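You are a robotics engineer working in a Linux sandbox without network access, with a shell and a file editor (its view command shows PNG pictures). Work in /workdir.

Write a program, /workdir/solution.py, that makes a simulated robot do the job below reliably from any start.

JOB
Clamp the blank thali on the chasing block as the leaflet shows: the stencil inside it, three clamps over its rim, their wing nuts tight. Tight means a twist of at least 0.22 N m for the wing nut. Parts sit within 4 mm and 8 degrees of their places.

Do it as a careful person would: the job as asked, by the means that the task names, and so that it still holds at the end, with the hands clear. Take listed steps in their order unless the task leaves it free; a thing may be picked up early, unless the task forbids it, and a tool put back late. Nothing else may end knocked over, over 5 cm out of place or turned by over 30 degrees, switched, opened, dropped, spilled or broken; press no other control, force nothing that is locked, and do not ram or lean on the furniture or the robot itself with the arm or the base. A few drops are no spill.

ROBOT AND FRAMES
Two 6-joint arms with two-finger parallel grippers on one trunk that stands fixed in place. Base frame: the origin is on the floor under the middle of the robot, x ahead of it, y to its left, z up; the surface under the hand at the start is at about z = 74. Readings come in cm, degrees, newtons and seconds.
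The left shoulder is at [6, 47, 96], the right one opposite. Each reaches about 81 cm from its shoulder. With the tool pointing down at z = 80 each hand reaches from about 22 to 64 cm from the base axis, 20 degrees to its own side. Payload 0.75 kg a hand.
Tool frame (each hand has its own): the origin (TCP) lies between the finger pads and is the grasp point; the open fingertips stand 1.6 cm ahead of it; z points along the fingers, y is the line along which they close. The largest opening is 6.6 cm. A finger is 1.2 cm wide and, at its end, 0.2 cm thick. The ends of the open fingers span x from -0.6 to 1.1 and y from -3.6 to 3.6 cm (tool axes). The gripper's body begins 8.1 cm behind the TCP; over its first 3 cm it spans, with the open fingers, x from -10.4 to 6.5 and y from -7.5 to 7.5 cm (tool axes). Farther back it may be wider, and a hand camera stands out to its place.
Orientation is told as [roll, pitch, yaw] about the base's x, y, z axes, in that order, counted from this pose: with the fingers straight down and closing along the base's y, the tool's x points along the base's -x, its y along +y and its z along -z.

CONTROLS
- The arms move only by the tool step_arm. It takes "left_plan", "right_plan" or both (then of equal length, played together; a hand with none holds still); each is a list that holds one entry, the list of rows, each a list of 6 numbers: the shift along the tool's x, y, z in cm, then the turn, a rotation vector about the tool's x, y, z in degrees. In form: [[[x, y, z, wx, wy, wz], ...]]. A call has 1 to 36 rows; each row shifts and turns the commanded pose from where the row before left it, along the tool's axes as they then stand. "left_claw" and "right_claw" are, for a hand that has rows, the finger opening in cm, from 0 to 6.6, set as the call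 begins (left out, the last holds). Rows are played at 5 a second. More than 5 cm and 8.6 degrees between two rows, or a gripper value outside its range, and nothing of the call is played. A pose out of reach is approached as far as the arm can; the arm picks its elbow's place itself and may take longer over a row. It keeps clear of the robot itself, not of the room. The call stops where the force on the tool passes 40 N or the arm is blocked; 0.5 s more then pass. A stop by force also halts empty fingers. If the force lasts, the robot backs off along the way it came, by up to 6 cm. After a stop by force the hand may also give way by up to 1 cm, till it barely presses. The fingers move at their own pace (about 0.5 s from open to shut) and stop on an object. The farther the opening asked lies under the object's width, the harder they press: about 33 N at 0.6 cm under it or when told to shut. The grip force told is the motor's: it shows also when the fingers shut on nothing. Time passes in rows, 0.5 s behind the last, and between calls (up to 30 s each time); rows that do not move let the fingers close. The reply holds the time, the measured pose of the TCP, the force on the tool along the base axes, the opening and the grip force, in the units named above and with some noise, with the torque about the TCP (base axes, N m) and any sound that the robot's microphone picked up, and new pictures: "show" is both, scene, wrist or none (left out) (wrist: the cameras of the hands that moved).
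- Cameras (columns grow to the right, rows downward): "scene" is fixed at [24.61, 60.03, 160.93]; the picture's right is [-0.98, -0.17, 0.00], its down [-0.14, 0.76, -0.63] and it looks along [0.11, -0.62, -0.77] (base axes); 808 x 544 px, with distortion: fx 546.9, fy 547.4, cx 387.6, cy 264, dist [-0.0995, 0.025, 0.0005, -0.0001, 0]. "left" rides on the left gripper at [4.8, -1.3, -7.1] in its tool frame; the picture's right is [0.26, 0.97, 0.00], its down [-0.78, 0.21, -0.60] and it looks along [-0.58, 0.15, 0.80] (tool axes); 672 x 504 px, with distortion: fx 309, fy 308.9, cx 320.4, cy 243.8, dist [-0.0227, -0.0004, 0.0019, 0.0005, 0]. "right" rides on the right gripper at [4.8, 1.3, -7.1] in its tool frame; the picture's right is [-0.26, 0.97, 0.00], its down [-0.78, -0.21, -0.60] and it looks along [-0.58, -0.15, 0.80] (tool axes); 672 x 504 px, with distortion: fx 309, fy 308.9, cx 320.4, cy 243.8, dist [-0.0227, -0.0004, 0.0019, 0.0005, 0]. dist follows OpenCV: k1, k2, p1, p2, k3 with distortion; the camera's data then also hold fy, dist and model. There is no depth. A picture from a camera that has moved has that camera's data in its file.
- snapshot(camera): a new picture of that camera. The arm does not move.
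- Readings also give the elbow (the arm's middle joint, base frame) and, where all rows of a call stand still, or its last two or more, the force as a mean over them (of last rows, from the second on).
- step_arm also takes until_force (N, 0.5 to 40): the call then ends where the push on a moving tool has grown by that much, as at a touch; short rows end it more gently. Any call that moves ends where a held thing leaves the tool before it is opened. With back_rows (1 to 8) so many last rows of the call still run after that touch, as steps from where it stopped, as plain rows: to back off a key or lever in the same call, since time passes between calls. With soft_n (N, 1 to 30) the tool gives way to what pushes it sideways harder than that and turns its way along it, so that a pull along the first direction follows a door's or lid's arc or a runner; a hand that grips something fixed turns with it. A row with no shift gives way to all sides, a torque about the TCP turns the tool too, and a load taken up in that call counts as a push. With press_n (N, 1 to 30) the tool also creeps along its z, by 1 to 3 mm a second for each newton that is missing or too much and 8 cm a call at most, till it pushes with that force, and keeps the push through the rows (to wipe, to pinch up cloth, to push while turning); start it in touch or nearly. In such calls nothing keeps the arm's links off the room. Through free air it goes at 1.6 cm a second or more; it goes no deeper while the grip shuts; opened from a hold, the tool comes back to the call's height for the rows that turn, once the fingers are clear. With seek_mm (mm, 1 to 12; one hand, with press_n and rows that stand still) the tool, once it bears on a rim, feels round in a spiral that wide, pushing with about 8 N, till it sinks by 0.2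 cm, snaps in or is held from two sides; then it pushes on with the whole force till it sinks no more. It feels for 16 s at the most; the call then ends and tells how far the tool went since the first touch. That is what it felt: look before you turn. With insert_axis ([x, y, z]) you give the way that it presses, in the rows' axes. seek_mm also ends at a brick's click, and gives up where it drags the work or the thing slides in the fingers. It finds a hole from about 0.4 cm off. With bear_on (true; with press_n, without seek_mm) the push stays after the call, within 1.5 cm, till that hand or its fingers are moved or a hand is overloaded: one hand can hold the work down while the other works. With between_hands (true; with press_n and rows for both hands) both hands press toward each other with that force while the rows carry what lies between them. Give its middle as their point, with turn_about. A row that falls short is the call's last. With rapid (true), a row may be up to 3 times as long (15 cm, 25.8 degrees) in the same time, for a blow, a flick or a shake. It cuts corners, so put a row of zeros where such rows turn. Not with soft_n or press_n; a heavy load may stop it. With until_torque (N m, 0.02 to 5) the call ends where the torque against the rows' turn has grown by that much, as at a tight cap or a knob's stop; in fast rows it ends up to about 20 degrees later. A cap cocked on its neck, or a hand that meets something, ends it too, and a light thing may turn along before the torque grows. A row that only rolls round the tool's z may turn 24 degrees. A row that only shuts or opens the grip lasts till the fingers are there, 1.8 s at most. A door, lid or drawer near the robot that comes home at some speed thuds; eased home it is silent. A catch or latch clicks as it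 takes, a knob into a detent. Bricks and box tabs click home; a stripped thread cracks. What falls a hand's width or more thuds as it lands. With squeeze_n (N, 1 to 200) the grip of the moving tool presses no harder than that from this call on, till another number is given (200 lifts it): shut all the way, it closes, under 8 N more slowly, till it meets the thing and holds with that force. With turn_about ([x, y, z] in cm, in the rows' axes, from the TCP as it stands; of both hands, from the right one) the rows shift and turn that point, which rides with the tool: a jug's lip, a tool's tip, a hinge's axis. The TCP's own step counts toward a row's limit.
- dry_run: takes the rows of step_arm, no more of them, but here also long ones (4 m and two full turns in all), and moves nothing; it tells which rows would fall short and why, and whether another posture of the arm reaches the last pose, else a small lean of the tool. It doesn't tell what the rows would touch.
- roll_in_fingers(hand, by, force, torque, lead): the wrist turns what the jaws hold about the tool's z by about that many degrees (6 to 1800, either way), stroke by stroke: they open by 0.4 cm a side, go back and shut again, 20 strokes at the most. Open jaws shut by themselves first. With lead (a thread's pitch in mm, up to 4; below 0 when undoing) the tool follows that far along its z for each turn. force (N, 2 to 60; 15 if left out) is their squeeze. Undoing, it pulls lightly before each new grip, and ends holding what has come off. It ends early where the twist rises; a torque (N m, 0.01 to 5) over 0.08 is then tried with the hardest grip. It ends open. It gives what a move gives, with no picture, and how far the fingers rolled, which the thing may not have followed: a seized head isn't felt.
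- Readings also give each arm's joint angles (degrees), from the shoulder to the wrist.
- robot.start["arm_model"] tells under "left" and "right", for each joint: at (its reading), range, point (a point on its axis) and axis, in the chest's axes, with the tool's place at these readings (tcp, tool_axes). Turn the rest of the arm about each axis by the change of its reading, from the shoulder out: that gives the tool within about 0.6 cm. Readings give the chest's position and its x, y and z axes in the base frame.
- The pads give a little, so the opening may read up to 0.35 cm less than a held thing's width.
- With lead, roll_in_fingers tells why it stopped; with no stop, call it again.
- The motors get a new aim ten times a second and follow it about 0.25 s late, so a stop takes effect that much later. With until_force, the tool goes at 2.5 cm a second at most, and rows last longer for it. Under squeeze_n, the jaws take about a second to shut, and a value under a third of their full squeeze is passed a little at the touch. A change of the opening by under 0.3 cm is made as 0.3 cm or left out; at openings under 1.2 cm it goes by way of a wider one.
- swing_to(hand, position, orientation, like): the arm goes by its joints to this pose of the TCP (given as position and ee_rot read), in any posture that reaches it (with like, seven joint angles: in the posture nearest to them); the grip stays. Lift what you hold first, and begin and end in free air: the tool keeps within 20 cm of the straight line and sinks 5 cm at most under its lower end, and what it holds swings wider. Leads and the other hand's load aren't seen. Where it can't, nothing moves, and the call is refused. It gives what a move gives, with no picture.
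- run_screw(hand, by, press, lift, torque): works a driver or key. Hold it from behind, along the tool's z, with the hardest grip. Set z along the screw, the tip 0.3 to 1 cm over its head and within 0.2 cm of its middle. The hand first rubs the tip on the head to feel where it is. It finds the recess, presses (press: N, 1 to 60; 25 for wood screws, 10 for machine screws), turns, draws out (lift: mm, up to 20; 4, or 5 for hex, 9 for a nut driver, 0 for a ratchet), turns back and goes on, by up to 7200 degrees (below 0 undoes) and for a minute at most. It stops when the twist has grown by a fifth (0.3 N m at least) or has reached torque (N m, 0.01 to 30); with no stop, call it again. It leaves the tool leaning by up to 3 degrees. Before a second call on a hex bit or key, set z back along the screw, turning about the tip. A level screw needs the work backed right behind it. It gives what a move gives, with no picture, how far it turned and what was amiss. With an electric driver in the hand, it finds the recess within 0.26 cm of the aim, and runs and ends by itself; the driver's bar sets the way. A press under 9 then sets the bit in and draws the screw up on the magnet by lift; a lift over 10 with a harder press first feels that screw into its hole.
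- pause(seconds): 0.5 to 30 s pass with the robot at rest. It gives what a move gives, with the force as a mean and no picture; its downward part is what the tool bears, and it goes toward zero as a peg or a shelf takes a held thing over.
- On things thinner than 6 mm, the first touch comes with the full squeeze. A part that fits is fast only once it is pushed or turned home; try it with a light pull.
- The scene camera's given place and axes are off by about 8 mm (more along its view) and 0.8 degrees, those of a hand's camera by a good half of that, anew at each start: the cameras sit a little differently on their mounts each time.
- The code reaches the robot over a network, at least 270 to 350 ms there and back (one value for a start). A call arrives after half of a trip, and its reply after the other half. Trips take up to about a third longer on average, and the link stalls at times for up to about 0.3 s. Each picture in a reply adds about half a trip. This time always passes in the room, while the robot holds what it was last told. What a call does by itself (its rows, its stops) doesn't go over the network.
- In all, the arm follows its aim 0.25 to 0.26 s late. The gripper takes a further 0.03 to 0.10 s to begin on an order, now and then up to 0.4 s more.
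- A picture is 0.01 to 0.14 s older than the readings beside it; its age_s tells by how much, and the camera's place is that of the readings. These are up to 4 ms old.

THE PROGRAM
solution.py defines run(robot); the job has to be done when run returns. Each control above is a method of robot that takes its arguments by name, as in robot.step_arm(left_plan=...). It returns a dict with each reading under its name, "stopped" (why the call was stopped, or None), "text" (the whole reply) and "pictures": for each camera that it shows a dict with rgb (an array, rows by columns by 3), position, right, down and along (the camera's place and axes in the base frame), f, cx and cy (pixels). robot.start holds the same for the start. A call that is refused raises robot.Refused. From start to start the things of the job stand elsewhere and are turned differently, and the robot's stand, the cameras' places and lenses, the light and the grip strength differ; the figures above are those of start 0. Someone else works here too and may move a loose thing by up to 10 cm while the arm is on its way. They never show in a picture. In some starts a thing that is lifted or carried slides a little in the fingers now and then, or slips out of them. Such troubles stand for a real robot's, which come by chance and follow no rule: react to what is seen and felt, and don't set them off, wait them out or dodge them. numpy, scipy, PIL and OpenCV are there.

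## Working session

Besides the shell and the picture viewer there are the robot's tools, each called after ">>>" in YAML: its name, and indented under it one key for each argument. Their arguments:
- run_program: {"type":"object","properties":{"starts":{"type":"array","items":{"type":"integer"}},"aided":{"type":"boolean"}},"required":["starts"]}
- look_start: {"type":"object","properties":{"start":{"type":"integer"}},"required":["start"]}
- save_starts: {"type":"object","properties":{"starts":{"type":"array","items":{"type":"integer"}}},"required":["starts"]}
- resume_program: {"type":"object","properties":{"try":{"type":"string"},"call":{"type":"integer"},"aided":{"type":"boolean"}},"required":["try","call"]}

Start 0 reads:
clock: 0.0
left_position: [28.67, 4.86, 106.65]
left_ee_rot: [0.7, 0.3, -0.1]
left_ft_force: [-0.3, -0.1, 0.3]
left_torque: [0.04, -0.01, -0.01]
left_finger_gap: 6.6
left_grasp_force: 0.1
left_joint angles: [61.7, 26.7, 0.0, 50.8, 0.0, 103.3, 61.6]
left_elbow: [14.88, 30.41, 120.1]
right_position: [33.62, -24.91, 105.86]
right_ee_rot: [-0.4, 0.4, 0.1]
right_ft_force: [0.1, -0.4, 0.3]
right_torque: [0.0, -0.02, 0.0]
right_finger_gap: 6.6
right_grasp_force: 0.0
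right_joint angles: [38.7, -0.8, 0.0, 91.2, 0.0, 90.1, 38.6]
right_elbow: [10.31, -43.51, 126.09]
chest position: [-0.0, -0.01, 95.99]
chest axes: [[1.0, -0.0002, 0.0], [0.0002, 1.0, 0.0], [0.0, 0.0, 1.0]]
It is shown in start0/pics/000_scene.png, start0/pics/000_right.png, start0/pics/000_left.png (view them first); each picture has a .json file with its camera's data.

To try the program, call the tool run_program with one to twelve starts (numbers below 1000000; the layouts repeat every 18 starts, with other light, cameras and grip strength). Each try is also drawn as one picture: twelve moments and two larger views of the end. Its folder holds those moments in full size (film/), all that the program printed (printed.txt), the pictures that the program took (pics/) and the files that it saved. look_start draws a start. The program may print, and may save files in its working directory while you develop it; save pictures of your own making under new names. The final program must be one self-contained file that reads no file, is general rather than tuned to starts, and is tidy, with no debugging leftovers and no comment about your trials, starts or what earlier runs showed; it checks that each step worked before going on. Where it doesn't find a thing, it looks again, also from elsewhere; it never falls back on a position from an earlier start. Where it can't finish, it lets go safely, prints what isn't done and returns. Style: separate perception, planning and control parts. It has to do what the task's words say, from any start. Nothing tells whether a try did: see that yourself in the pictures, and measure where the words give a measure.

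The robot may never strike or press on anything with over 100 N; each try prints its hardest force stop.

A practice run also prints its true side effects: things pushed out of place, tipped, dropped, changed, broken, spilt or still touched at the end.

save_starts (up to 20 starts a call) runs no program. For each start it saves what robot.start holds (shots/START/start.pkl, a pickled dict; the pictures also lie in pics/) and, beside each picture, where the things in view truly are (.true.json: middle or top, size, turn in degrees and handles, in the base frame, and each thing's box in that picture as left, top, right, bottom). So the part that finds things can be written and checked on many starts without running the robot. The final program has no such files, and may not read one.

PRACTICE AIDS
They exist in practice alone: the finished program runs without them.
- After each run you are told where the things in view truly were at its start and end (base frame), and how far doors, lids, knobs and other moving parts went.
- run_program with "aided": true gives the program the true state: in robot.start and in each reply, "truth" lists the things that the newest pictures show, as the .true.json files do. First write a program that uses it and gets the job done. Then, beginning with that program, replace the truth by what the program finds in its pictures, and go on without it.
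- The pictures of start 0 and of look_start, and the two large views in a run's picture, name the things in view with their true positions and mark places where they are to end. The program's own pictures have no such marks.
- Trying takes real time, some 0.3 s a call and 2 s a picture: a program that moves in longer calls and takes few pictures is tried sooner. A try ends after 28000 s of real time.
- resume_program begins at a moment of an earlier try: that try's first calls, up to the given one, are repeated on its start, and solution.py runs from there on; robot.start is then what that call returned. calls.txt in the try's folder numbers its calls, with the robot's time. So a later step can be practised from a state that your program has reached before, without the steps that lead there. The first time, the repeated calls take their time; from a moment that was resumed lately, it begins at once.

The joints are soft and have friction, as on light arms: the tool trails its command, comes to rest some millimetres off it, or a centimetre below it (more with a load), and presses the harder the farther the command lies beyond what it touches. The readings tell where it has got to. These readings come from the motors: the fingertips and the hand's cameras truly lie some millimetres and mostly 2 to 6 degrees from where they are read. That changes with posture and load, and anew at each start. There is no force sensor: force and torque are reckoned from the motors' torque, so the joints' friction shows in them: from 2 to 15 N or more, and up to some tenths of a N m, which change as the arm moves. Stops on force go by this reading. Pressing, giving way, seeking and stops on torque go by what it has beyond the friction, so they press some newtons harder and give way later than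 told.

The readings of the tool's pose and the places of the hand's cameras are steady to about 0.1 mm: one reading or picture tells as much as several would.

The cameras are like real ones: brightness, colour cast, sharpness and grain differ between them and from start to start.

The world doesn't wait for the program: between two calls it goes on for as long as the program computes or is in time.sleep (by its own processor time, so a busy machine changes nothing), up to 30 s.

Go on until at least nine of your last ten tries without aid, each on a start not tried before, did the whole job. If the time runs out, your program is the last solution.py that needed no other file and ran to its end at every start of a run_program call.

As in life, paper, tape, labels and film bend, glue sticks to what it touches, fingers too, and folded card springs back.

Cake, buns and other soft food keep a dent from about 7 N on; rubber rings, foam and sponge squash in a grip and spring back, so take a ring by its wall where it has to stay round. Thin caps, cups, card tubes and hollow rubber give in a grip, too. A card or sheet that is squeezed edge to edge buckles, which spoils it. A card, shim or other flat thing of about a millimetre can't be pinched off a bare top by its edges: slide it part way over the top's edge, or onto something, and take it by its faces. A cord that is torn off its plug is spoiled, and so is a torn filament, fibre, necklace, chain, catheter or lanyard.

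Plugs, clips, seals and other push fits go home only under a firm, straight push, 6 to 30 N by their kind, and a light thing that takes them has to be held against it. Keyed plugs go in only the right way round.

```bash
cd /workdir; ls -laR . | head -60; cat start0/pics/*.json; nproc; free -g; python3 -V; pip list 2>/dev/null
```

```text
.:
total 16
drwxr-xr-x  4 agent agent 4096 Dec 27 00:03 .
drwxr-xr-x 22 root  root  4096 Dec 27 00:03 ..
drwxr-xr-x  2 agent agent 4096 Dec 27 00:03 pics
drwxr-xr-x  3 agent agent 4096 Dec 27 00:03 start0

./pics:
total 8
drwxr-xr-x 2 agent agent 4096 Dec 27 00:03 .
drwxr-xr-x 4 agent agent 4096 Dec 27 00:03 ..

./start0:
total 12
drwxr-xr-x 3 agent agent 4096 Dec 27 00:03 .
drwxr-xr-x 4 agent agent 4096 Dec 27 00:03 ..
drwxr-xr-x 2 agent agent 4096 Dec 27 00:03 pics

./start0/pics:
total 1416
drwxr-xr-x 2 agent agent   4096 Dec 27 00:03 .
drwxr-xr-x 3 agent agent   4096 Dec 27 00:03 ..
-rw-r--r-- 1 agent agent    270 Jan  1  1970 000_left.json
-rw-r--r-- 1 agent agent 435702 Jan  1  1970 000_left.png
-rw-r--r-- 1 agent agent    273 Jan  1  1970 000_right.json
-rw-r--r-- 1 agent agent 397698 Jan  1  1970 000_right.png
-rw-r--r-- 1 agent agent    274 Jan  1  1970 000_scene.json
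-rw-r--r-- 1 agent agent 587112 Jan  1  1970 000_scene.png
{"position": [23.79, 3.59, 113.81], "right": [-0.2546, 0.967, 0.0114], "down": [0.779, 0.198, 0.595], "along": [0.5731, 0.1603, -0.8037], "f": 309.0, "cx": 320.4, "cy": 243.8, "fy": 308.9, "dist": [-0.0227, -0.0004, 0.0019, 0.0005, 0], "model": "radial", "age_s": 0.045}{"position": [28.9, -23.63, 112.94], "right": [0.2551, 0.9668, -0.0093], "down": [0.7796, -0.2, 0.5936], "along": [0.572, -0.1586, -0.8048], "f": 309.0, "cx": 320.4, "cy": 243.8, "fy": 308.9, "dist": [-0.0227, -0.0004, 0.0019, 0.0005, 0], "model": "radial", "age_s": 0.012}{"position": [24.61, 60.03, 160.93], "right": [-0.9847, -0.1745, 0.0], "down": [-0.1352, 0.763, -0.6321], "along": [0.1103, -0.6224, -0.7749], "f": 546.9, "cx": 387.6, "cy": 264.0, "fy": 547.4, "dist": [-0.0995, 0.025, 0.0005, -0.0001, 0], "model": "radial", "age_s": 0.073}2
               total        used        free      shared  buff/cache   available
Mem:               3           0           3           0           0           3
Swap:              0           0           0
Python 3.13.15
```

View /workdir/start0/pics/000_scene.png

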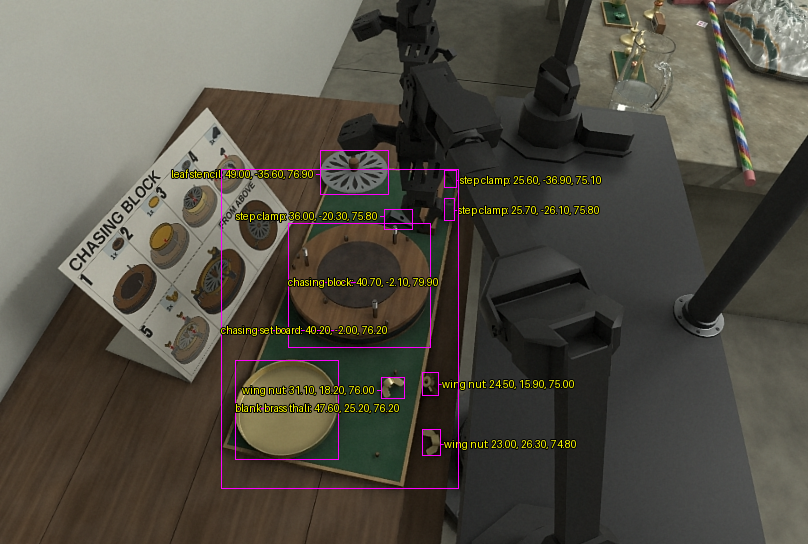

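View /workdir/start0/pics/000_right.png

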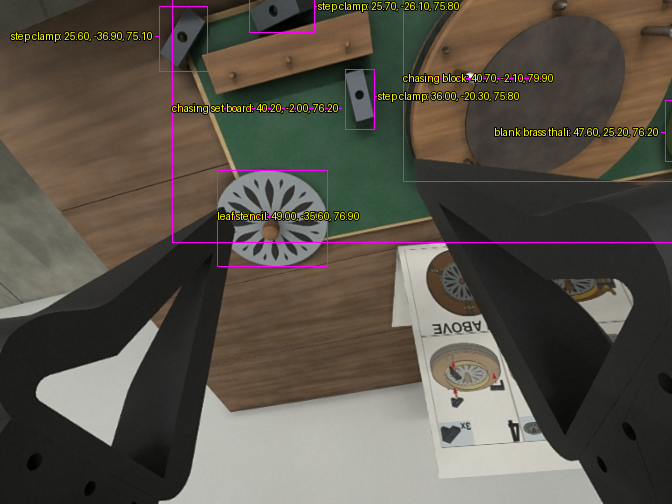

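View /workdir/start0/pics/000_left.png

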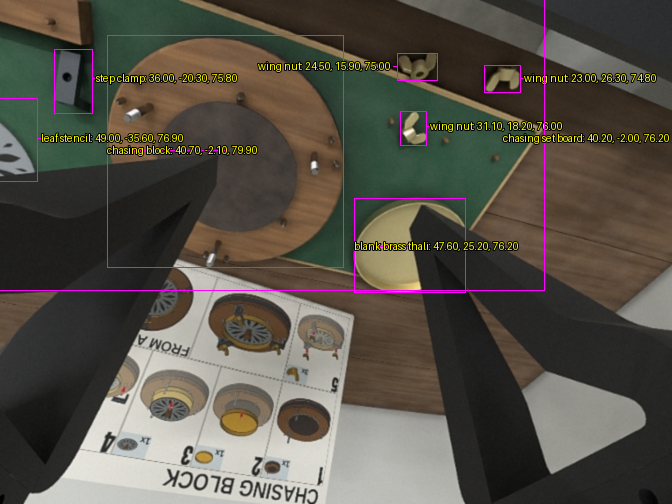

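>>> save_starts:
  starts: [0,1,2,3,4,5,6,7,8,9,10,11,12,13,14,15,16,17]

```text
shots/0: start.pkl, pics/000_scene.true.json, pics/000_right.true.json, pics/000_left.true.json
shots/1: start.pkl, pics/000_scene.true.json, pics/000_right.true.json, pics/000_left.true.json
shots/2: start.pkl, pics/000_scene.true.json, pics/000_right.true.json, pics/000_left.true.json
shots/3: start.pkl, pics/000_scene.true.json, pics/000_right.true.json, pics/000_left.true.json
shots/4: start.pkl, pics/000_scene.true.json, pics/000_right.true.json, pics/000_left.true.json
shots/5: start.pkl, pics/000_scene.true.json, pics/000_right.true.json, pics/000_left.true.json
shots/6: start.pkl, pics/000_scene.true.json, pics/000_right.true.json, pics/000_left.true.json
shots/7: start.pkl, pics/000_scene.true.json, pics/000_right.true.json, pics/000_left.true.json
shots/8: start.pkl, pics/000_scene.true.json, pics/000_right.true.json, pics/000_left.true.json
shots/9: start.pkl, pics/000_scene.true.json, pics/000_right.true.json, pics/000_left.true.json
shots/10: start.pkl, pics/000_scene.true.json, pics/000_right.true.json, pics/000_left.true.json
shots/11: start.pkl, pics/000_scene.true.json, pics/000_right.true.json, pics/000_left.true.json
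shots/12: start.pkl, pics/000_scene.true.json, pics/000_right.true.json, pics/000_left.true.json
shots/13: start.pkl, pics/000_scene.true.json, pics/000_right.true.json, pics/000_left.true.json
shots/14: start.pkl, pics/000_scene.true.json, pics/000_right.true.json, pics/000_left.true.json
shots/15: start.pkl, pics/000_scene.true.json, pics/000_right.true.json, pics/000_left.true.json
shots/16: start.pkl, pics/000_scene.true.json, pics/000_right.true.json, pics/000_left.true.json
shots/17: start.pkl, pics/000_scene.true.json, pics/000_right.true.json, pics/000_left.true.json
```

>>> look_start:
  start: 1

```text
clock: 0.0
left_position: [34.92, 5.72, 100.25]
left_ee_rot: [0.6, 0.5, -0.1]
left_ft_force: [0.6, 0.5, 0.4]
left_torque: [-0.01, -0.07, 0.0]
left_finger_gap: 6.6
left_grasp_force: 0.1
left_joint angles: [54.9, 31.4, 0.0, 55.3, 0.1, 94.1, 54.8]
left_elbow: [17.91, 30.01, 118.5]
right_position: [29.94, -18.98, 109.75]
right_ee_rot: [-0.4, 0.2, 0.1]
right_ft_force: [0.3, 0.1, 0.5]
right_torque: [-0.03, 0.03, 0.0]
right_finger_gap: 6.6
right_grasp_force: 0.0
right_joint angles: [49.5, 2.6, 0.0, 79.7, -0.1, 98.2, 49.4]
right_elbow: [10.69, -41.4, 125.69]
chest position: [-0.01, 0.02, 96.01]
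chest axes: [[1.0, -0.0002, 0.0], [0.0002, 1.0, 0.0], [0.0, 0.0, 1.0]]
pictures: runs/002_start1/pics/000_scene.png, runs/002_start1/pics/000_right.png, runs/002_start1/pics/000_left.png
```

```bash
cd /workdir; ls shots/0 shots/0/pics; cat shots/0/pics/000_scene.true.json; echo; python3 -c "
import pickle
d=pickle.load(open('shots/0/start.pkl','rb'))
for k,v in d.items():
    if k=='pictures':
        for c,p in v.items(): print(c,{a:(b if a!='rgb' else b.shape) for a,b in p.items()})
    else: print(k,':',v)
"; python3 -c "
import cv2,scipy,numpy,PIL;print(cv2.__version__,scipy.__version__,numpy.__version__,PIL.__version__)
try:
  import matplotlib; print('mpl')
except Exception as e: print(e)
"; which gcc cc g++
```

```text
shots/0:
pics
start.pkl

shots/0/pics:
000_left.json
000_left.png
000_left.true.json
000_right.json
000_right.png
000_right.true.json
000_scene.json
000_scene.png
000_scene.true.json
{"time_s": 0.0, "things": [{"name": "chasing block", "centre": [40.7, -2.1, 79.9], "size": [27.0, 27.0, 9.4], "yaw": -92.0, "tilt": 0, "foot_top_z": [75.2, 84.6], "box": [288, 223, 430, 347]}, {"name": "blank brass thali", "centre": [47.6, 25.2, 76.2], "size": [17.0, 17.0, 2.0], "yaw": -2.0, "tilt": 0, "foot_top_z": [75.2, 77.2], "box": [235, 360, 338, 459]}, {"name": "leaf stencil", "centre": [49.0, -35.6, 76.9], "size": [15.9, 15.9, 3.4], "yaw": 60.0, "tilt": 0, "foot_top_z": [75.2, 78.6], "box": [320, 150, 388, 194]}, {"name": "step clamp", "centre": [36.0, -20.3, 75.8], "size": [5.3, 2.0, 3.2], "yaw": 1.0, "tilt": 28, "foot_top_z": [73.1, 78.5], "box": [384, 209, 412, 229]}, {"name": "step clamp", "centre": [25.7, -26.1, 75.8], "size": [5.3, 2.0, 3.2], "yaw": 95.0, "tilt": 28, "foot_top_z": [73.1, 78.5], "box": [444, 198, 454, 220]}, {"name": "step clamp", "centre":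 [25.6, -36.9, 75.1], "size": [5.3, 2.0, 3.2], "yaw": -55.0, "tilt": 14, "foot_top_z": [72.9, 77.3], "box": [444, 170, 456, 187]}, {"name": "wing nut", "centre": [24.5, 15.9, 75.0], "size": [4.3, 1.9, 2.4], "yaw": -69.0, "tilt": 137, "foot_top_z": [73.5, 76.6], "box": [422, 372, 438, 395]}, {"name": "wing nut", "centre": [23.0, 26.3, 74.8], "size": [4.3, 1.9, 2.4], "yaw": -70.0, "tilt": 97, "foot_top_z": [73.3, 76.3], "box": [422, 429, 440, 455]}, {"name": "wing nut", "centre": [31.1, 18.2, 76.0], "size": [4.3, 1.9, 2.4], "yaw": -132.0, "tilt": 97, "foot_top_z": [74.5, 77.5], "box": [381, 377, 404, 398]}, {"name": "chasing set board", "centre": [40.2, -2.0, 76.2], "size": [72.0, 30.0, 4.4], "yaw": -92.0, "tilt": 0, "foot_top_z": [74.0, 78.4], "box": [221, 169, 458, 488]}]}
stopped : None
text : clock: 0.0
left_position: [28.67, 4.86, 106.65]
left_ee_rot: [0.7, 0.3, -0.1]
left_ft_force: [-0.3, -0.1, 0.3]
left_torque: [0.04, -0.01, -0.01]
left_finger_gap: 6.6
left_grasp_force: 0.1
left_joint angles: [61.7, 26.7, 0.0, 50.8, 0.0, 103.3, 61.6]
left_elbow: [14.88, 30.41, 120.1]
right_position: [33.62, -24.91, 105.86]
right_ee_rot: [-0.4, 0.4, 0.1]
right_ft_force: [0.1, -0.4, 0.3]
right_torque: [0.0, -0.02, 0.0]
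right_finger_gap: 6.6
right_grasp_force: 0.0
right_joint angles: [38.7, -0.8, 0.0, 91.2, 0.0, 90.1, 38.6]
right_elbow: [10.31, -43.51, 126.09]
chest position: [-0.0, -0.01, 95.99]
chest axes: [[1.0, -0.0002, 0.0], [0.0002, 1.0, 0.0], [0.0, 0.0, 1.0]]
clock : 0.0
left_position : [28.67, 4.86, 106.65]
left_ee_rot : [0.7, 0.3, -0.1]
left_ft_force : [-0.3, -0.1, 0.3]
left_torque : [0.04, -0.01, -0.01]
left_finger_gap : 6.6
left_grasp_force : 0.1
left_joint angles : [61.7, 26.7, 0.0, 50.8, 0.0, 103.3, 61.6]
left_elbow : [14.88, 30.41, 120.1]
right_position : [33.62, -24.91, 105.86]
right_ee_rot : [-0.4, 0.4, 0.1]
right_ft_force : [0.1, -0.4, 0.3]
right_torque : [0.0, -0.02, 0.0]
right_finger_gap : 6.6
right_grasp_force : 0.0
right_joint angles : [38.7, -0.8, 0.0, 91.2, 0.0, 90.1, 38.6]
right_elbow : [10.31, -43.51, 126.09]
chest position : [-0.0, -0.01, 95.99]
chest axes : [[1.0, -0.0002, 0.0], [0.0002, 1.0, 0.0], [0.0, 0.0, 1.0]]
scene {'position': array([ 24.61,  60.03, 160.93]), 'right': array([-0.9847, -0.1745,  0.    ]), 'down': array([-0.1352,  0.763 , -0.6321]), 'along': array([ 0.1103, -0.6224, -0.7749]), 'f': 546.9, 'cx': 387.6, 'cy': 264.0, 'fy': 547.4, 'dist': array([-0.0995,  0.025 ,  0.0005, -0.0001,  0.    ]), 'model': 'radial', 'age_s': 0.073, 'rgb': (544, 808, 3)}
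right {'position': array([ 28.9 , -23.63, 112.94]), 'right': array([ 0.2551,  0.9668, -0.0093]), 'down': array([ 0.7796, -0.2   ,  0.5936]), 'along': array([ 0.572 , -0.1586, -0.8048]), 'f': 309.0, 'cx': 320.4, 'cy': 243.8, 'fy': 308.9, 'dist': array([-0.0227, -0.0004,  0.0019,  0.0005,  0.    ]), 'model': 'radial', 'age_s': 0.012, 'rgb': (504, 672, 3)}
left {'position': array([ 23.79,   3.59, 113.81]), 'right': array([-0.2546,  0.967 ,  0.0114]), 'down': array([0.779, 0.198, 0.595]), 'along': array([ 0.5731,  0.1603, -0.8037]), 'f': 309.0, 'cx': 320.4, 'cy': 243.8, 'fy': 308.9, 'dist': array([-0.0227, -0.0004,  0.0019,  0.0005,  0.    ]), 'model': 'radial', 'age_s': 0.045, 'rgb': (504, 672, 3)}
arm_model : {'left': {'at': [61.74, 26.71, 0.0, 50.77, 0.01, 103.28, 61.61], 'range': [[-175.0, 175.0], [-104.0, 70.0], [0.0, 0.0], [2.0, 178.0], [-175.0, 175.0], [-105.0, 126.0], [-175.0, 175.0]], 'point': [[6.0, 47.0, -4.81], [6.0, 47.0, 0.0], [6.0, 47.0, 0.0], [14.9, 30.44, 24.12], [24.15, 13.24, 28.46], [28.77, 4.64, 30.62], [28.7, 4.76, 20.15]], 'axis': [[0.0, 0.0, -1.0], [0.8808, 0.4735, 0.0], [0.0, 0.0, 0.0], [0.8808, 0.4735, 0.0], [-0.4622, 0.8599, -0.2168], [0.8808, 0.4735, -0.0001], [0.0064, -0.0116, 0.9999]], 'slides': [False, False, False, False, False, False, False], 'tcp': [28.65, 4.87, 10.65], 'tool_axes': [[-1.0, 0.0014, 0.0056], [0.0015, 0.9999, 0.0116], [-0.0056, 0.0116, -0.9999]]}, 'right': {'at': [38.69, -0.76, 0.0, 91.2, -0.04, 90.14, 38.57], 'range': [[-175.0, 175.0], [-104.0, 70.0], [0.0, 0.0], [2.0, 178.0], [-175.0, 175.0], [-105.0, 126.0], [-175.0, 175.0]], 'point': [[6.0, -47.0, -4.8], [6.0, -47.0, 0.0], [6.0, -47.0, 0.0], [10.34, -43.53, 30.08], [25.95, -31.03, 29.92], [33.75, -24.78, 29.85], [33.68, -24.85, 19.37]], 'axis': [[0.0, 0.0, 1.0], [-0.6251,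 0.7806, 0.0], [0.0, 0.0, 0.0], [-0.6251, 0.7806, 0.0], [0.7806, 0.625, -0.0077], [-0.6251, 0.7806, -0.0007], [-0.0074, -0.0069, -1.0]], 'slides': [False, False, False, False, False, False, False], 'tcp': [33.61, -24.91, 9.87], 'tool_axes': [[-1.0, -0.0013, 0.0066], [-0.0013, 1.0, -0.0068], [-0.0066, -0.0069, -1.0]]}}
4.12.0 1.16.1 2.3.5 12.3.0
No module named 'matplotlib'which: no gcc in (/usr/local/sbin:/usr/local/bin:/usr/sbin:/usr/bin:/sbin:/bin)
which: no cc in (/usr/local/sbin:/usr/local/bin:/usr/sbin:/usr/bin:/sbin:/bin)
which: no g++ in (/usr/local/sbin:/usr/local/bin:/usr/sbin:/usr/bin:/sbin:/bin)
```

View /workdir/runs/002_start1/pics/000_scene.png

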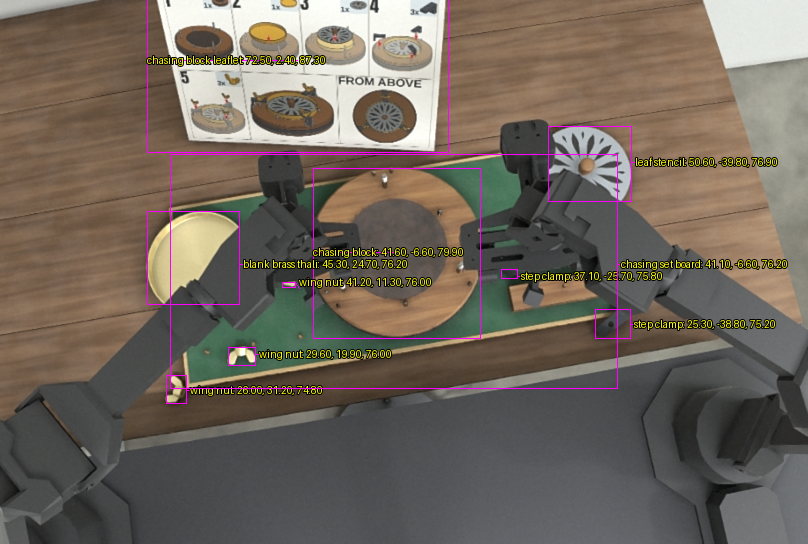

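```bash
cd /workdir; mkdir -p dev view; cat > dev/mont.py <<'E'
import cv2,numpy as np,sys,pickle,json
for g in range(3):
    ims=[]
    for s in range(g*6,g*6+6):
        d=pickle.load(open(f'shots/{s}/start.pkl','rb'))
        im=d['pictures']['scene']['rgb'][:,:,::-1].copy()
        im=cv2.resize(im,(808,544))
        cv2.putText(im,str(s),(10,30),0,1,(0,0,255),2)
        ims.append(im)
    cv2.imwrite(f'view/m{g}.png',np.vstack([np.hstack(ims[i*2:i*2+2]) for i in range(3)]))
for s in range(18):
    d=pickle.load(open(f'shots/{s}/start.pkl','rb'))
    T={}
    for c in ('scene','left','right'):
        for t in json.load(open(f'shots/{s}/pics/000_{c}.true.json'))['things']:
            T[(t['name'],tuple(t['centre']))]=t
    p=d['pictures']
    print(s,'scene',p['scene']['position'],p['scene']['rgb'].shape,p['scene']['f'],'L',p['left']['rgb'].shape,p['left']['f'],d['left_position'],d['right_position'],d['chest position'])
    for k in sorted(T):
        t=T[k];print('    ',t['name'],t['centre'],t['size'],t['yaw'],t['tilt'])
E
python3 dev/mont.py
```

```text
0 scene [ 24.61  60.03 160.93] (544, 808, 3) 546.9 L (504, 672, 3) 309.0 [28.67, 4.86, 106.65] [33.62, -24.91, 105.86] [-0.0, -0.01, 95.99]
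     blank brass thali [47.6, 25.2, 76.2] [17.0, 17.0, 2.0] -2.0 0
     chasing block [40.7, -2.1, 79.9] [27.0, 27.0, 9.4] -92.0 0
     chasing set board [40.2, -2.0, 76.2] [72.0, 30.0, 4.4] -92.0 0
     leaf stencil [49.0, -35.6, 76.9] [15.9, 15.9, 3.4] 60.0 0
     step clamp [25.6, -36.9, 75.1] [5.3, 2.0, 3.2] -55.0 14
     step clamp [25.7, -26.1, 75.8] [5.3, 2.0, 3.2] 95.0 28
     step clamp [36.0, -20.3, 75.8] [5.3, 2.0, 3.2] 1.0 28
     wing nut [23.0, 26.3, 74.8] [4.3, 1.9, 2.4] -70.0 97
     wing nut [24.5, 15.9, 75.0] [4.3, 1.9, 2.4] -69.0 137
     wing nut [31.1, 18.2, 76.0] [4.3, 1.9, 2.4] -132.0 97
1 scene [ 15.59  -2.63 184.09] (544, 808, 3) 690.4 L (504, 672, 3) 309.0 [34.92, 5.72, 100.25] [29.94, -18.98, 109.75] [-0.01, 0.02, 96.01]
     blank brass thali [45.3, 24.7, 76.2] [17.0, 17.0, 2.0] 105.0 0
     chasing block [41.6, -6.6, 79.9] [27.0, 27.0, 9.4] -90.0 0
     chasing block leaflet [72.5, 2.4, 87.3] [42.0, 19.3, 26.5] -103.0 0
     chasing set board [41.1, -6.6, 76.2] [72.0, 30.0, 4.4] -90.0 0
     leaf stencil [50.6, -39.8, 76.9] [15.9, 15.9, 3.4] 167.0 0
     step clamp [25.3, -38.8, 75.2] [5.3, 2.0, 3.2] -59.0 42
     step clamp [37.1, -25.7, 75.8] [5.3, 2.0, 3.2] 122.0 28
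     step clamp [37.3, -33.2, 75.8] [5.3, 2.0, 3.2] -74.0 28
     wing nut [26.0, 31.2, 74.8] [4.3, 1.9, 2.4] 156.0 97
     wing nut [29.6, 19.9, 76.0] [4.3, 1.9, 2.4] -92.0 97
     wing nut [41.2, 11.3, 76.0] [4.3, 1.9, 2.4] 1.0 97
2 scene [ -53.06 -144.59  233.54] (544, 808, 3) 690.4 L (504, 672, 3) 309.0 [33.73, 10.8, 105.11] [42.6, -29.97, 105.35] [-0.01, -0.0, 96.01]
     blank brass thali [56.1, 20.1, 76.2] [17.0, 17.0, 2.0] -90.0 0
     chasing block [52.1, -5.4, 79.9] [27.0, 27.0, 9.4] -90.0 0
     chasing set board [51.6, -5.4, 76.2] [72.0, 30.0, 4.4] -90.0 0
     leaf stencil [57.4, -30.4, 76.9] [15.9, 15.9, 3.4] -90.0 0
     step clamp [35.8, -40.4, 75.1] [5.3, 2.0, 3.2] -116.0 14
     step clamp [36.7, -23.6, 75.1] [5.3, 2.0, 3.2] -173.0 14
     step clamp [45.9, -42.5, 75.2] [5.3, 2.0, 3.2] 72.0 42
     wing nut [34.7, 19.2, 74.9] [4.3, 1.9, 2.4] 10.0 92
     wing nut [35.5, 27.9, 75.0] [4.3, 1.9, 2.4] 177.0 89
     wing nut [40.3, 20.1, 75.9] [4.3, 1.9, 2.4] 88.0 116
3 scene [ 27.96 -80.42 143.5 ] (544, 808, 3) 569.0 L (504, 672, 3) 309.0 [32.51, 14.11, 102.67] [38.99, -24.92, 105.69] [0.01, 0.01, 95.99]
     blank brass thali [56.1, 20.1, 76.2] [17.0, 17.0, 2.0] -90.0 0
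     chasing block [52.1, -5.4, 79.9] [27.0, 27.0, 9.4] -90.0 0
     chasing set board [51.6, -5.4, 76.2] [72.0, 30.0, 4.4] -90.0 0
     leaf stencil [57.4, -30.4, 76.9] [15.9, 15.9, 3.4] -90.0 0
     step clamp [36.1, -34.0, 75.1] [5.3, 2.0, 3.2] 148.0 14
     step clamp [38.7, -23.5, 76.8] [5.3, 2.0, 3.2] 145.0 0
     step clamp [48.0, -44.8, 75.0] [5.3, 2.0, 3.2] 30.0 90
     wing nut [35.3, 29.4, 75.0] [4.3, 1.9, 2.4] -173.0 89
     wing nut [35.7, 21.2, 75.0] [4.3, 1.9, 2.4] 128.0 87
     wing nut [43.8, 19.6, 75.9] [4.3, 1.9, 2.4] 118.0 116
4 scene [ -8.63 -75.4  197.78] (544, 808, 3) 690.4 L (504, 672, 3) 309.0 [34.99, 5.66, 102.0] [37.72, -32.4, 109.26] [0.0, 0.02, 96.0]
     blank brass thali [57.1, 30.1, 76.2] [17.0, 17.0, 2.0] 15.0 0
     chasing block [52.1, -5.4, 79.9] [27.0, 27.0, 9.4] -90.0 0
     chasing set board [51.6, -5.4, 76.2] [72.0, 30.0, 4.4] -90.0 0
     leaf stencil [58.3, -40.7, 76.9] [15.9, 15.9, 3.4] 120.0 0
     step clamp [35.9, -24.0, 75.2] [5.3, 2.0, 3.2] 22.0 42
     step clamp [36.9, -31.8, 75.8] [5.3, 2.0, 3.2] -94.0 28
     step clamp [42.1, -43.2, 75.2] [5.3, 2.0, 3.2] 116.0 42
     wing nut [34.7, -14.6, 74.8] [4.3, 1.9, 2.4] -121.0 97
     wing nut [35.1, 15.7, 75.0] [4.3, 1.9, 2.4] 25.0 90
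     wing nut [43.5, 14.2, 76.0] [4.3, 1.9, 2.4] -88.0 97
5 scene [  -0.8  -108.27  161.32] (544, 808, 3) 690.4 L (504, 672, 3) 309.0 [28.42, 5.93, 104.75] [31.45, -16.38, 105.39] [0.01, 0.03, 96.02]
     blank brass thali [59.1, 26.0, 76.2] [17.0, 17.0, 2.0] -94.0 0
     chasing block [51.0, -3.8, 79.9] [27.0, 27.0, 9.4] -92.0 0
     chasing set board [50.5, -3.7, 76.2] [72.0, 30.0, 4.4] -92.0 0
     leaf stencil [59.5, -36.8, 76.9] [15.9, 15.9, 3.4] -95.0 0
     step clamp [33.9, -28.8, 75.2] [5.3, 2.0, 3.2] -65.0 42
     step clamp [38.2, -40.4, 75.1] [5.3, 2.0, 3.2] -164.0 14
     step clamp [44.0, -20.4, 75.8] [5.3, 2.0, 3.2] -82.0 28
     wing nut [37.2, 14.9, 75.9] [4.3, 1.9, 2.4] -94.0 116
     wing nut [42.6, 24.1, 76.0] [4.3, 1.9, 2.4] -19.0 97
     wing nut [43.0, 14.8, 76.0] [4.3, 1.9, 2.4] 113.0 97
6 scene [ 21.25  15.25 183.7 ] (544, 808, 3) 507.7 L (504, 672, 3) 309.0 [34.29, 8.98, 104.32] [29.13, -20.18, 110.28] [-0.0, -0.0, 96.01]
     blank brass thali [51.5, 27.2, 76.2] [17.0, 17.0, 2.0] 2.0 0
     chasing block [47.1, -0.4, 79.9] [27.0, 27.0, 9.4] -90.0 0
     chasing set board [46.6, -0.4, 76.2] [72.0, 30.0, 4.4] -90.0 0
     leaf stencil [52.0, -33.7, 76.9] [15.9, 15.9, 3.4] 96.0 0
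     step clamp [30.3, 4.4, 75.0] [5.3, 2.0, 3.2] 121.0 90
     step clamp [31.6, -22.2, 75.1] [5.3, 2.0, 3.2] -125.0 14
     step clamp [32.0, -36.3, 74.8] [5.3, 2.0, 3.2] -38.0 30
     wing nut [29.9, -8.0, 74.9] [4.3, 1.9, 2.4] 111.0 92
     wing nut [29.9, 13.2, 74.9] [4.3, 1.9, 2.4] -25.0 93
     wing nut [35.9, 37.8, 74.7] [4.3, 1.9, 2.4] 171.0 116
7 scene [ -38.92 -139.74  176.81] (544, 808, 3) 690.4 L (504, 672, 3) 309.0 [35.12, 4.59, 102.74] [29.71, -19.28, 111.12] [0.0, -0.0, 96.0]
     blank brass thali [46.1, 15.1, 76.2] [17.0, 17.0, 2.0] -90.0 0
     chasing block [39.4, -11.6, 79.9] [27.0, 27.0, 9.4] -9.0 0
     chasing block leaflet [72.3, -7.9, 87.3] [42.0, 19.3, 26.5] -89.0 0
     chasing set board [41.6, -10.4, 76.2] [72.0, 30.0, 4.4] -90.0 0
     leaf stencil [50.1, -42.2, 76.9] [15.9, 15.9, 3.4] 91.0 0
     step clamp [24.8, -45.6, 74.6] [5.3, 2.0, 3.2] -84.0 28
     step clamp [24.8, -35.3, 75.0] [5.3, 2.0, 3.2] 118.0 90
     step clamp [37.1, -42.6, 75.8] [5.3, 2.0, 3.2] -54.0 28
     wing nut [25.6, 16.3, 75.0] [4.3, 1.9, 2.4] 8.0 88
     wing nut [30.8, 27.1, 74.8] [4.3, 1.9, 2.4] 138.0 102
     wing nut [33.3, 19.5, 76.0] [4.3, 1.9, 2.4] 75.0 97
8 scene [ 25.8  -77.95 153.59] (544, 808, 3) 662.4 L (504, 672, 3) 309.0 [28.14, 6.96, 106.65] [28.79, -20.67, 110.9] [0.0, 0.01, 96.02]
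     blank brass thali [55.6, 19.3, 76.2] [17.0, 17.0, 2.0] -91.0 0
     chasing block [51.4, -6.2, 79.9] [27.0, 27.0, 9.4] -91.0 0
     chasing set board [50.9, -6.2, 76.2] [72.0, 30.0, 4.4] -91.0 0
     leaf stencil [56.4, -38.8, 76.9] [15.9, 15.9, 3.4] 170.0 0
     step clamp [32.6, -19.8, 75.0] [5.3, 2.0, 3.2] 84.0 90
     step clamp [35.1, -34.3, 75.2] [5.3, 2.0, 3.2] -4.0 42
     step clamp [49.4, -24.7, 75.8] [5.3, 2.0, 3.2] -52.0 28
     wing nut [33.7, 5.8, 74.8] [4.3, 1.9, 2.4] 14.0 97
     wing nut [34.7, 18.6, 75.0] [4.3, 1.9, 2.4] -119.0 135
     wing nut [41.3, 20.1, 75.9] [4.3, 1.9, 2.4] 29.0 116
9 scene [-24.04  42.43 151.13] (544, 808, 3) 615.2 L (504, 672, 3) 309.0 [27.18, 10.29, 106.68] [34.2, -23.96, 103.24] [0.01, -0.0, 96.02]
     blank brass thali [41.1, 20.1, 76.2] [17.0, 17.0, 2.0] -90.0 0
     chasing block [37.1, -5.4, 79.9] [27.0, 27.0, 9.4] -90.0 0
     chasing block leaflet [64.7, -7.4, 87.3] [42.0, 19.3, 26.5] -88.0 0
     chasing set board [36.6, -5.4, 76.2] [72.0, 30.0, 4.4] -90.0 0
     leaf stencil [42.4, -30.4, 76.9] [15.9, 15.9, 3.4] -90.0 0
     step clamp [23.5, -30.9, 76.8] [5.3, 2.0, 3.2] -136.0 0
     step clamp [30.5, -34.3, 76.8] [5.3, 2.0, 3.2] 54.0 0
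     wing nut [23.2, 18.7, 75.9] [4.3, 1.9, 2.4] -156.0 116
     wing nut [24.3, 29.6, 76.0] [4.3, 1.9, 2.4] -46.0 97
     wing nut [28.5, 23.9, 75.9] [4.3, 1.9, 2.4] -22.0 116
10 scene [   0.37 -117.98  159.57] (544, 808, 3) 690.4 L (504, 672, 3) 309.0 [35.39, 0.01, 97.78] [43.84, -35.21, 102.5] [-0.01, 0.0, 95.99]
     blank brass thali [50.4, 24.1, 76.2] [17.0, 17.0, 2.0] -57.0 0
     chasing block [42.1, -10.4, 79.9] [27.0, 27.0, 9.4] -90.0 0
     chasing block leaflet [68.6, -10.4, 87.3] [42.0, 19.3, 26.5] -90.0 0
     chasing set board [41.6, -10.4, 76.2] [72.0, 30.0, 4.4] -90.0 0
     leaf stencil [51.6, -43.1, 76.9] [15.9, 15.9, 3.4] 90.0 0
     step clamp [23.4, -29.7, 75.0] [5.3, 2.0, 3.2] 81.0 90
     step clamp [27.8, -38.5, 75.8] [5.3, 2.0, 3.2] -83.0 28
     step clamp [30.8, -47.9, 75.0] [5.3, 2.0, 3.2] -33.0 90
     wing nut [24.4, 19.4, 74.7] [4.3, 1.9, 2.4] -90.0 116
     wing nut [33.7, 14.8, 76.0] [4.3, 1.9, 2.4] -11.0 96
     wing nut [34.9, 26.6, 75.0] [4.3, 1.9, 2.4] 11.0 89
11 scene [ -40.14 -100.03  205.11] (544, 808, 3) 690.4 L (504, 672, 3) 309.0 [34.93, 5.56, 97.96] [46.53, -32.86, 101.0] [-0.0, -0.0, 96.0]
     blank brass thali [56.8, 29.9, 76.2] [17.0, 17.0, 2.0] 39.0 0
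     chasing block [52.1, -5.4, 79.9] [27.0, 27.0, 9.4] -90.0 0
     chasing block leaflet [80.3, -13.0, 87.3] [42.0, 19.3, 26.5] -88.0 0
     chasing set board [51.6, -5.4, 76.2] [72.0, 30.0, 4.4] -90.0 0
     leaf stencil [58.1, -34.3, 76.9] [15.9, 15.9, 3.4] 84.0 0
     step clamp [36.2, -23.0, 76.0] [5.3, 2.0, 3.2] -170.0 90
     step clamp [38.3, -30.2, 75.8] [5.3, 2.0, 3.2] -86.0 28
     step clamp [45.1, -44.6, 74.6] [5.3, 2.0, 3.2] 109.0 28
     wing nut [34.1, 30.7, 74.8] [4.3, 1.9, 2.4] -60.0 97
     wing nut [34.5, -1.8, 74.9] [4.3, 1.9, 2.4] 31.0 93
     wing nut [35.3, 24.1, 74.8] [4.3, 1.9, 2.4] -93.0 97
12 scene [ 15.47  57.59 159.49] (544, 808, 3) 568.3 L (504, 672, 3) 309.0 [38.79, 15.54, 98.04] [39.46, -21.13, 102.38] [0.0, 0.01, 96.0]
     blank brass thali [62.6, 28.8, 76.2] [17.0, 17.0, 2.0] 80.0 0
     chasing block [57.1, -0.4, 79.9] [27.0, 27.0, 9.4] -90.0 0
     chasing set board [56.6, -0.4, 76.2] [72.0, 30.0, 4.4] -90.0 0
     leaf stencil [63.2, -34.4, 76.9] [15.9, 15.9, 3.4] 166.0 0
     step clamp [39.1, 0.8, 74.6] [5.3, 2.0, 3.2] -67.0 28
     step clamp [39.6, -27.5, 75.2] [5.3, 2.0, 3.2] -18.0 42
     step clamp [42.3, -37.0, 74.6] [5.3, 2.0, 3.2] 146.0 28
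     wing nut [40.7, 16.7, 75.0] [4.3, 1.9, 2.4] 61.0 87
     wing nut [43.6, 31.6, 76.0] [4.3, 1.9, 2.4] 134.0 97
     wing nut [44.6, 24.2, 76.0] [4.3, 1.9, 2.4] 27.0 96
13 scene [  1.77 -79.82 186.55] (544, 808, 3) 690.4 L (504, 672, 3) 309.0 [34.41, 8.48, 103.46] [31.74, -15.75, 105.9] [-0.01, 0.0, 96.01]
     blank brass thali [44.6, 32.0, 76.2] [17.0, 17.0, 2.0] 18.0 0
     chasing block [37.4, -3.9, 79.9] [27.0, 27.0, 9.4] 179.0 0
     chasing block leaflet [69.9, -5.7, 87.3] [42.0, 19.3, 26.5] -91.0 0
     chasing set board [40.7, -3.7, 76.2] [72.0, 30.0, 4.4] -90.0 0
     leaf stencil [46.7, -28.6, 76.9] [15.9, 15.9, 3.4] -90.0 0
     step clamp [25.8, -33.0, 75.2] [5.3, 2.0, 3.2] 41.0 42
     step clamp [26.8, -21.1, 76.3] [5.3, 2.0, 3.2] -164.0 19
     step clamp [30.2, -40.7, 75.2] [5.3, 2.0, 3.2] 116.0 42
     wing nut [24.3, 20.5, 75.1] [4.3, 1.9, 2.4] -90.0 142
     wing nut [26.9, 33.2, 75.0] [4.3, 1.9, 2.4] -86.0 87
     wing nut [30.8, 15.6, 75.9] [4.3, 1.9, 2.4] -145.0 116
14 scene [-16.29 -84.48 177.23] (544, 808, 3) 690.4 L (504, 672, 3) 309.0 [35.16, 4.07, 100.28] [40.71, -25.71, 100.7] [-0.0, 0.0, 96.01]
     blank brass thali [45.3, 28.5, 76.2] [17.0, 17.0, 2.0] -101.0 0
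     chasing block [42.3, -6.6, 79.9] [27.0, 27.0, 9.4] -90.0 0
     chasing block leaflet [70.5, -2.1, 87.3] [42.0, 19.3, 26.5] -90.0 0
     chasing set board [41.8, -6.6, 76.2] [72.0, 30.0, 4.4] -90.0 0
     leaf stencil [47.5, -31.6, 76.9] [15.9, 15.9, 3.4] -90.0 0
     step clamp [24.9, -33.0, 75.0] [5.3, 2.0, 3.2] -109.0 90
     step clamp [32.1, -28.2, 76.8] [5.3, 2.0, 3.2] 0.0 0
     step clamp [36.4, -37.7, 75.8] [5.3, 2.0, 3.2] -90.0 28
     wing nut [24.8, 18.7, 75.2] [4.3, 1.9, 2.4] 54.0 0
     wing nut [25.2, 10.4, 74.8] [4.3, 1.9, 2.4] 85.0 97
     wing nut [29.3, 30.6, 75.0] [4.3, 1.9, 2.4] -32.0 88
15 scene [-23.2   48.65 141.22] (544, 808, 3) 690.4 L (504, 672, 3) 309.0 [29.93, 18.89, 110.6] [33.52, -11.19, 98.08] [-0.0, 0.0, 96.01]
     blank brass thali [53.7, 31.4, 76.2] [17.0, 17.0, 2.0] -177.0 0
     chasing block [47.1, -0.4, 79.9] [27.0, 27.0, 9.4] -90.0 0
     chasing set board [46.6, -0.4, 76.2] [72.0, 30.0, 4.4] -90.0 0
     leaf stencil [52.4, -25.4, 76.9] [15.9, 15.9, 3.4] -90.0 0
     step clamp [29.1, 1.7, 75.0] [5.3, 2.0, 3.2] 108.0 90
     step clamp [30.0, -9.9, 74.6] [5.3, 2.0, 3.2] 100.0 28
     step clamp [48.1, -37.9, 75.0] [5.3, 2.0, 3.2] -151.0 90
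     wing nut [30.6, 33.5, 75.0] [4.3, 1.9, 2.4] 78.0 89
     wing nut [33.8, 17.3, 75.9] [4.3, 1.9, 2.4] 127.0 116
     wing nut [38.8, 28.9, 75.9] [4.3, 1.9, 2.4] 14.0 116
16 scene [ -38.59 -102.9   198.54] (544, 808, 3) 690.4 L (504, 672, 3) 309.0 [32.21, 14.86, 103.18] [39.55, -23.31, 101.17] [0.0, -0.01, 95.98]
     blank brass thali [50.1, 25.2, 76.2] [17.0, 17.0, 2.0] -91.0 0
     chasing block [45.8, -0.2, 79.9] [27.0, 27.0, 9.4] -91.0 0
     chasing set board [45.3, -0.2, 76.2] [72.0, 30.0, 4.4] -91.0 0
     leaf stencil [55.3, -33.6, 76.9] [15.9, 15.9, 3.4] -175.0 0
     step clamp [32.5, -33.7, 76.8] [5.3, 2.0, 3.2] -89.0 0
     step clamp [41.4, -30.8, 75.8] [5.3, 2.0, 3.2] -11.0 28
     step clamp [41.6, -17.4, 75.8] [5.3, 2.0, 3.2] 23.0 28
     wing nut [28.3, 16.4, 74.8] [4.3, 1.9, 2.4] -112.0 97
     wing nut [34.6, 18.1, 76.0] [4.3, 1.9, 2.4] -90.0 97
     wing nut [43.4, 37.5, 74.9] [4.3, 1.9, 2.4] 71.0 91
17 scene [ 19.   -60.5  159.61] (544, 808, 3) 530.9 L (504, 672, 3) 309.0 [38.95, 15.31, 98.11] [26.27, -12.35, 109.57] [-0.0, 0.01, 96.0]
     blank brass thali [60.9, 29.1, 76.2] [17.0, 17.0, 2.0] 112.0 0
     chasing block [51.6, -4.5, 79.9] [27.0, 27.0, 9.4] -91.0 0
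     chasing set board [51.1, -4.5, 76.2] [72.0, 30.0, 4.4] -91.0 0
     leaf stencil [56.4, -29.6, 76.9] [15.9, 15.9, 3.4] -91.0 0
     step clamp [32.7, -8.1, 75.0] [5.3, 2.0, 3.2] 70.0 90
     step clamp [34.7, -22.0, 75.7] [5.3, 2.0, 3.2] -149.0 90
     step clamp [45.0, -43.1, 75.0] [5.3, 2.0, 3.2] -178.0 90
     wing nut [34.5, 5.0, 74.9] [4.3, 1.9, 2.4] 52.0 91
     wing nut [40.2, 13.5, 76.0] [4.3, 1.9, 2.4] 40.0 97
     wing nut [41.7, 31.2, 75.7] [4.3, 1.9, 2.4] 111.0 139
```

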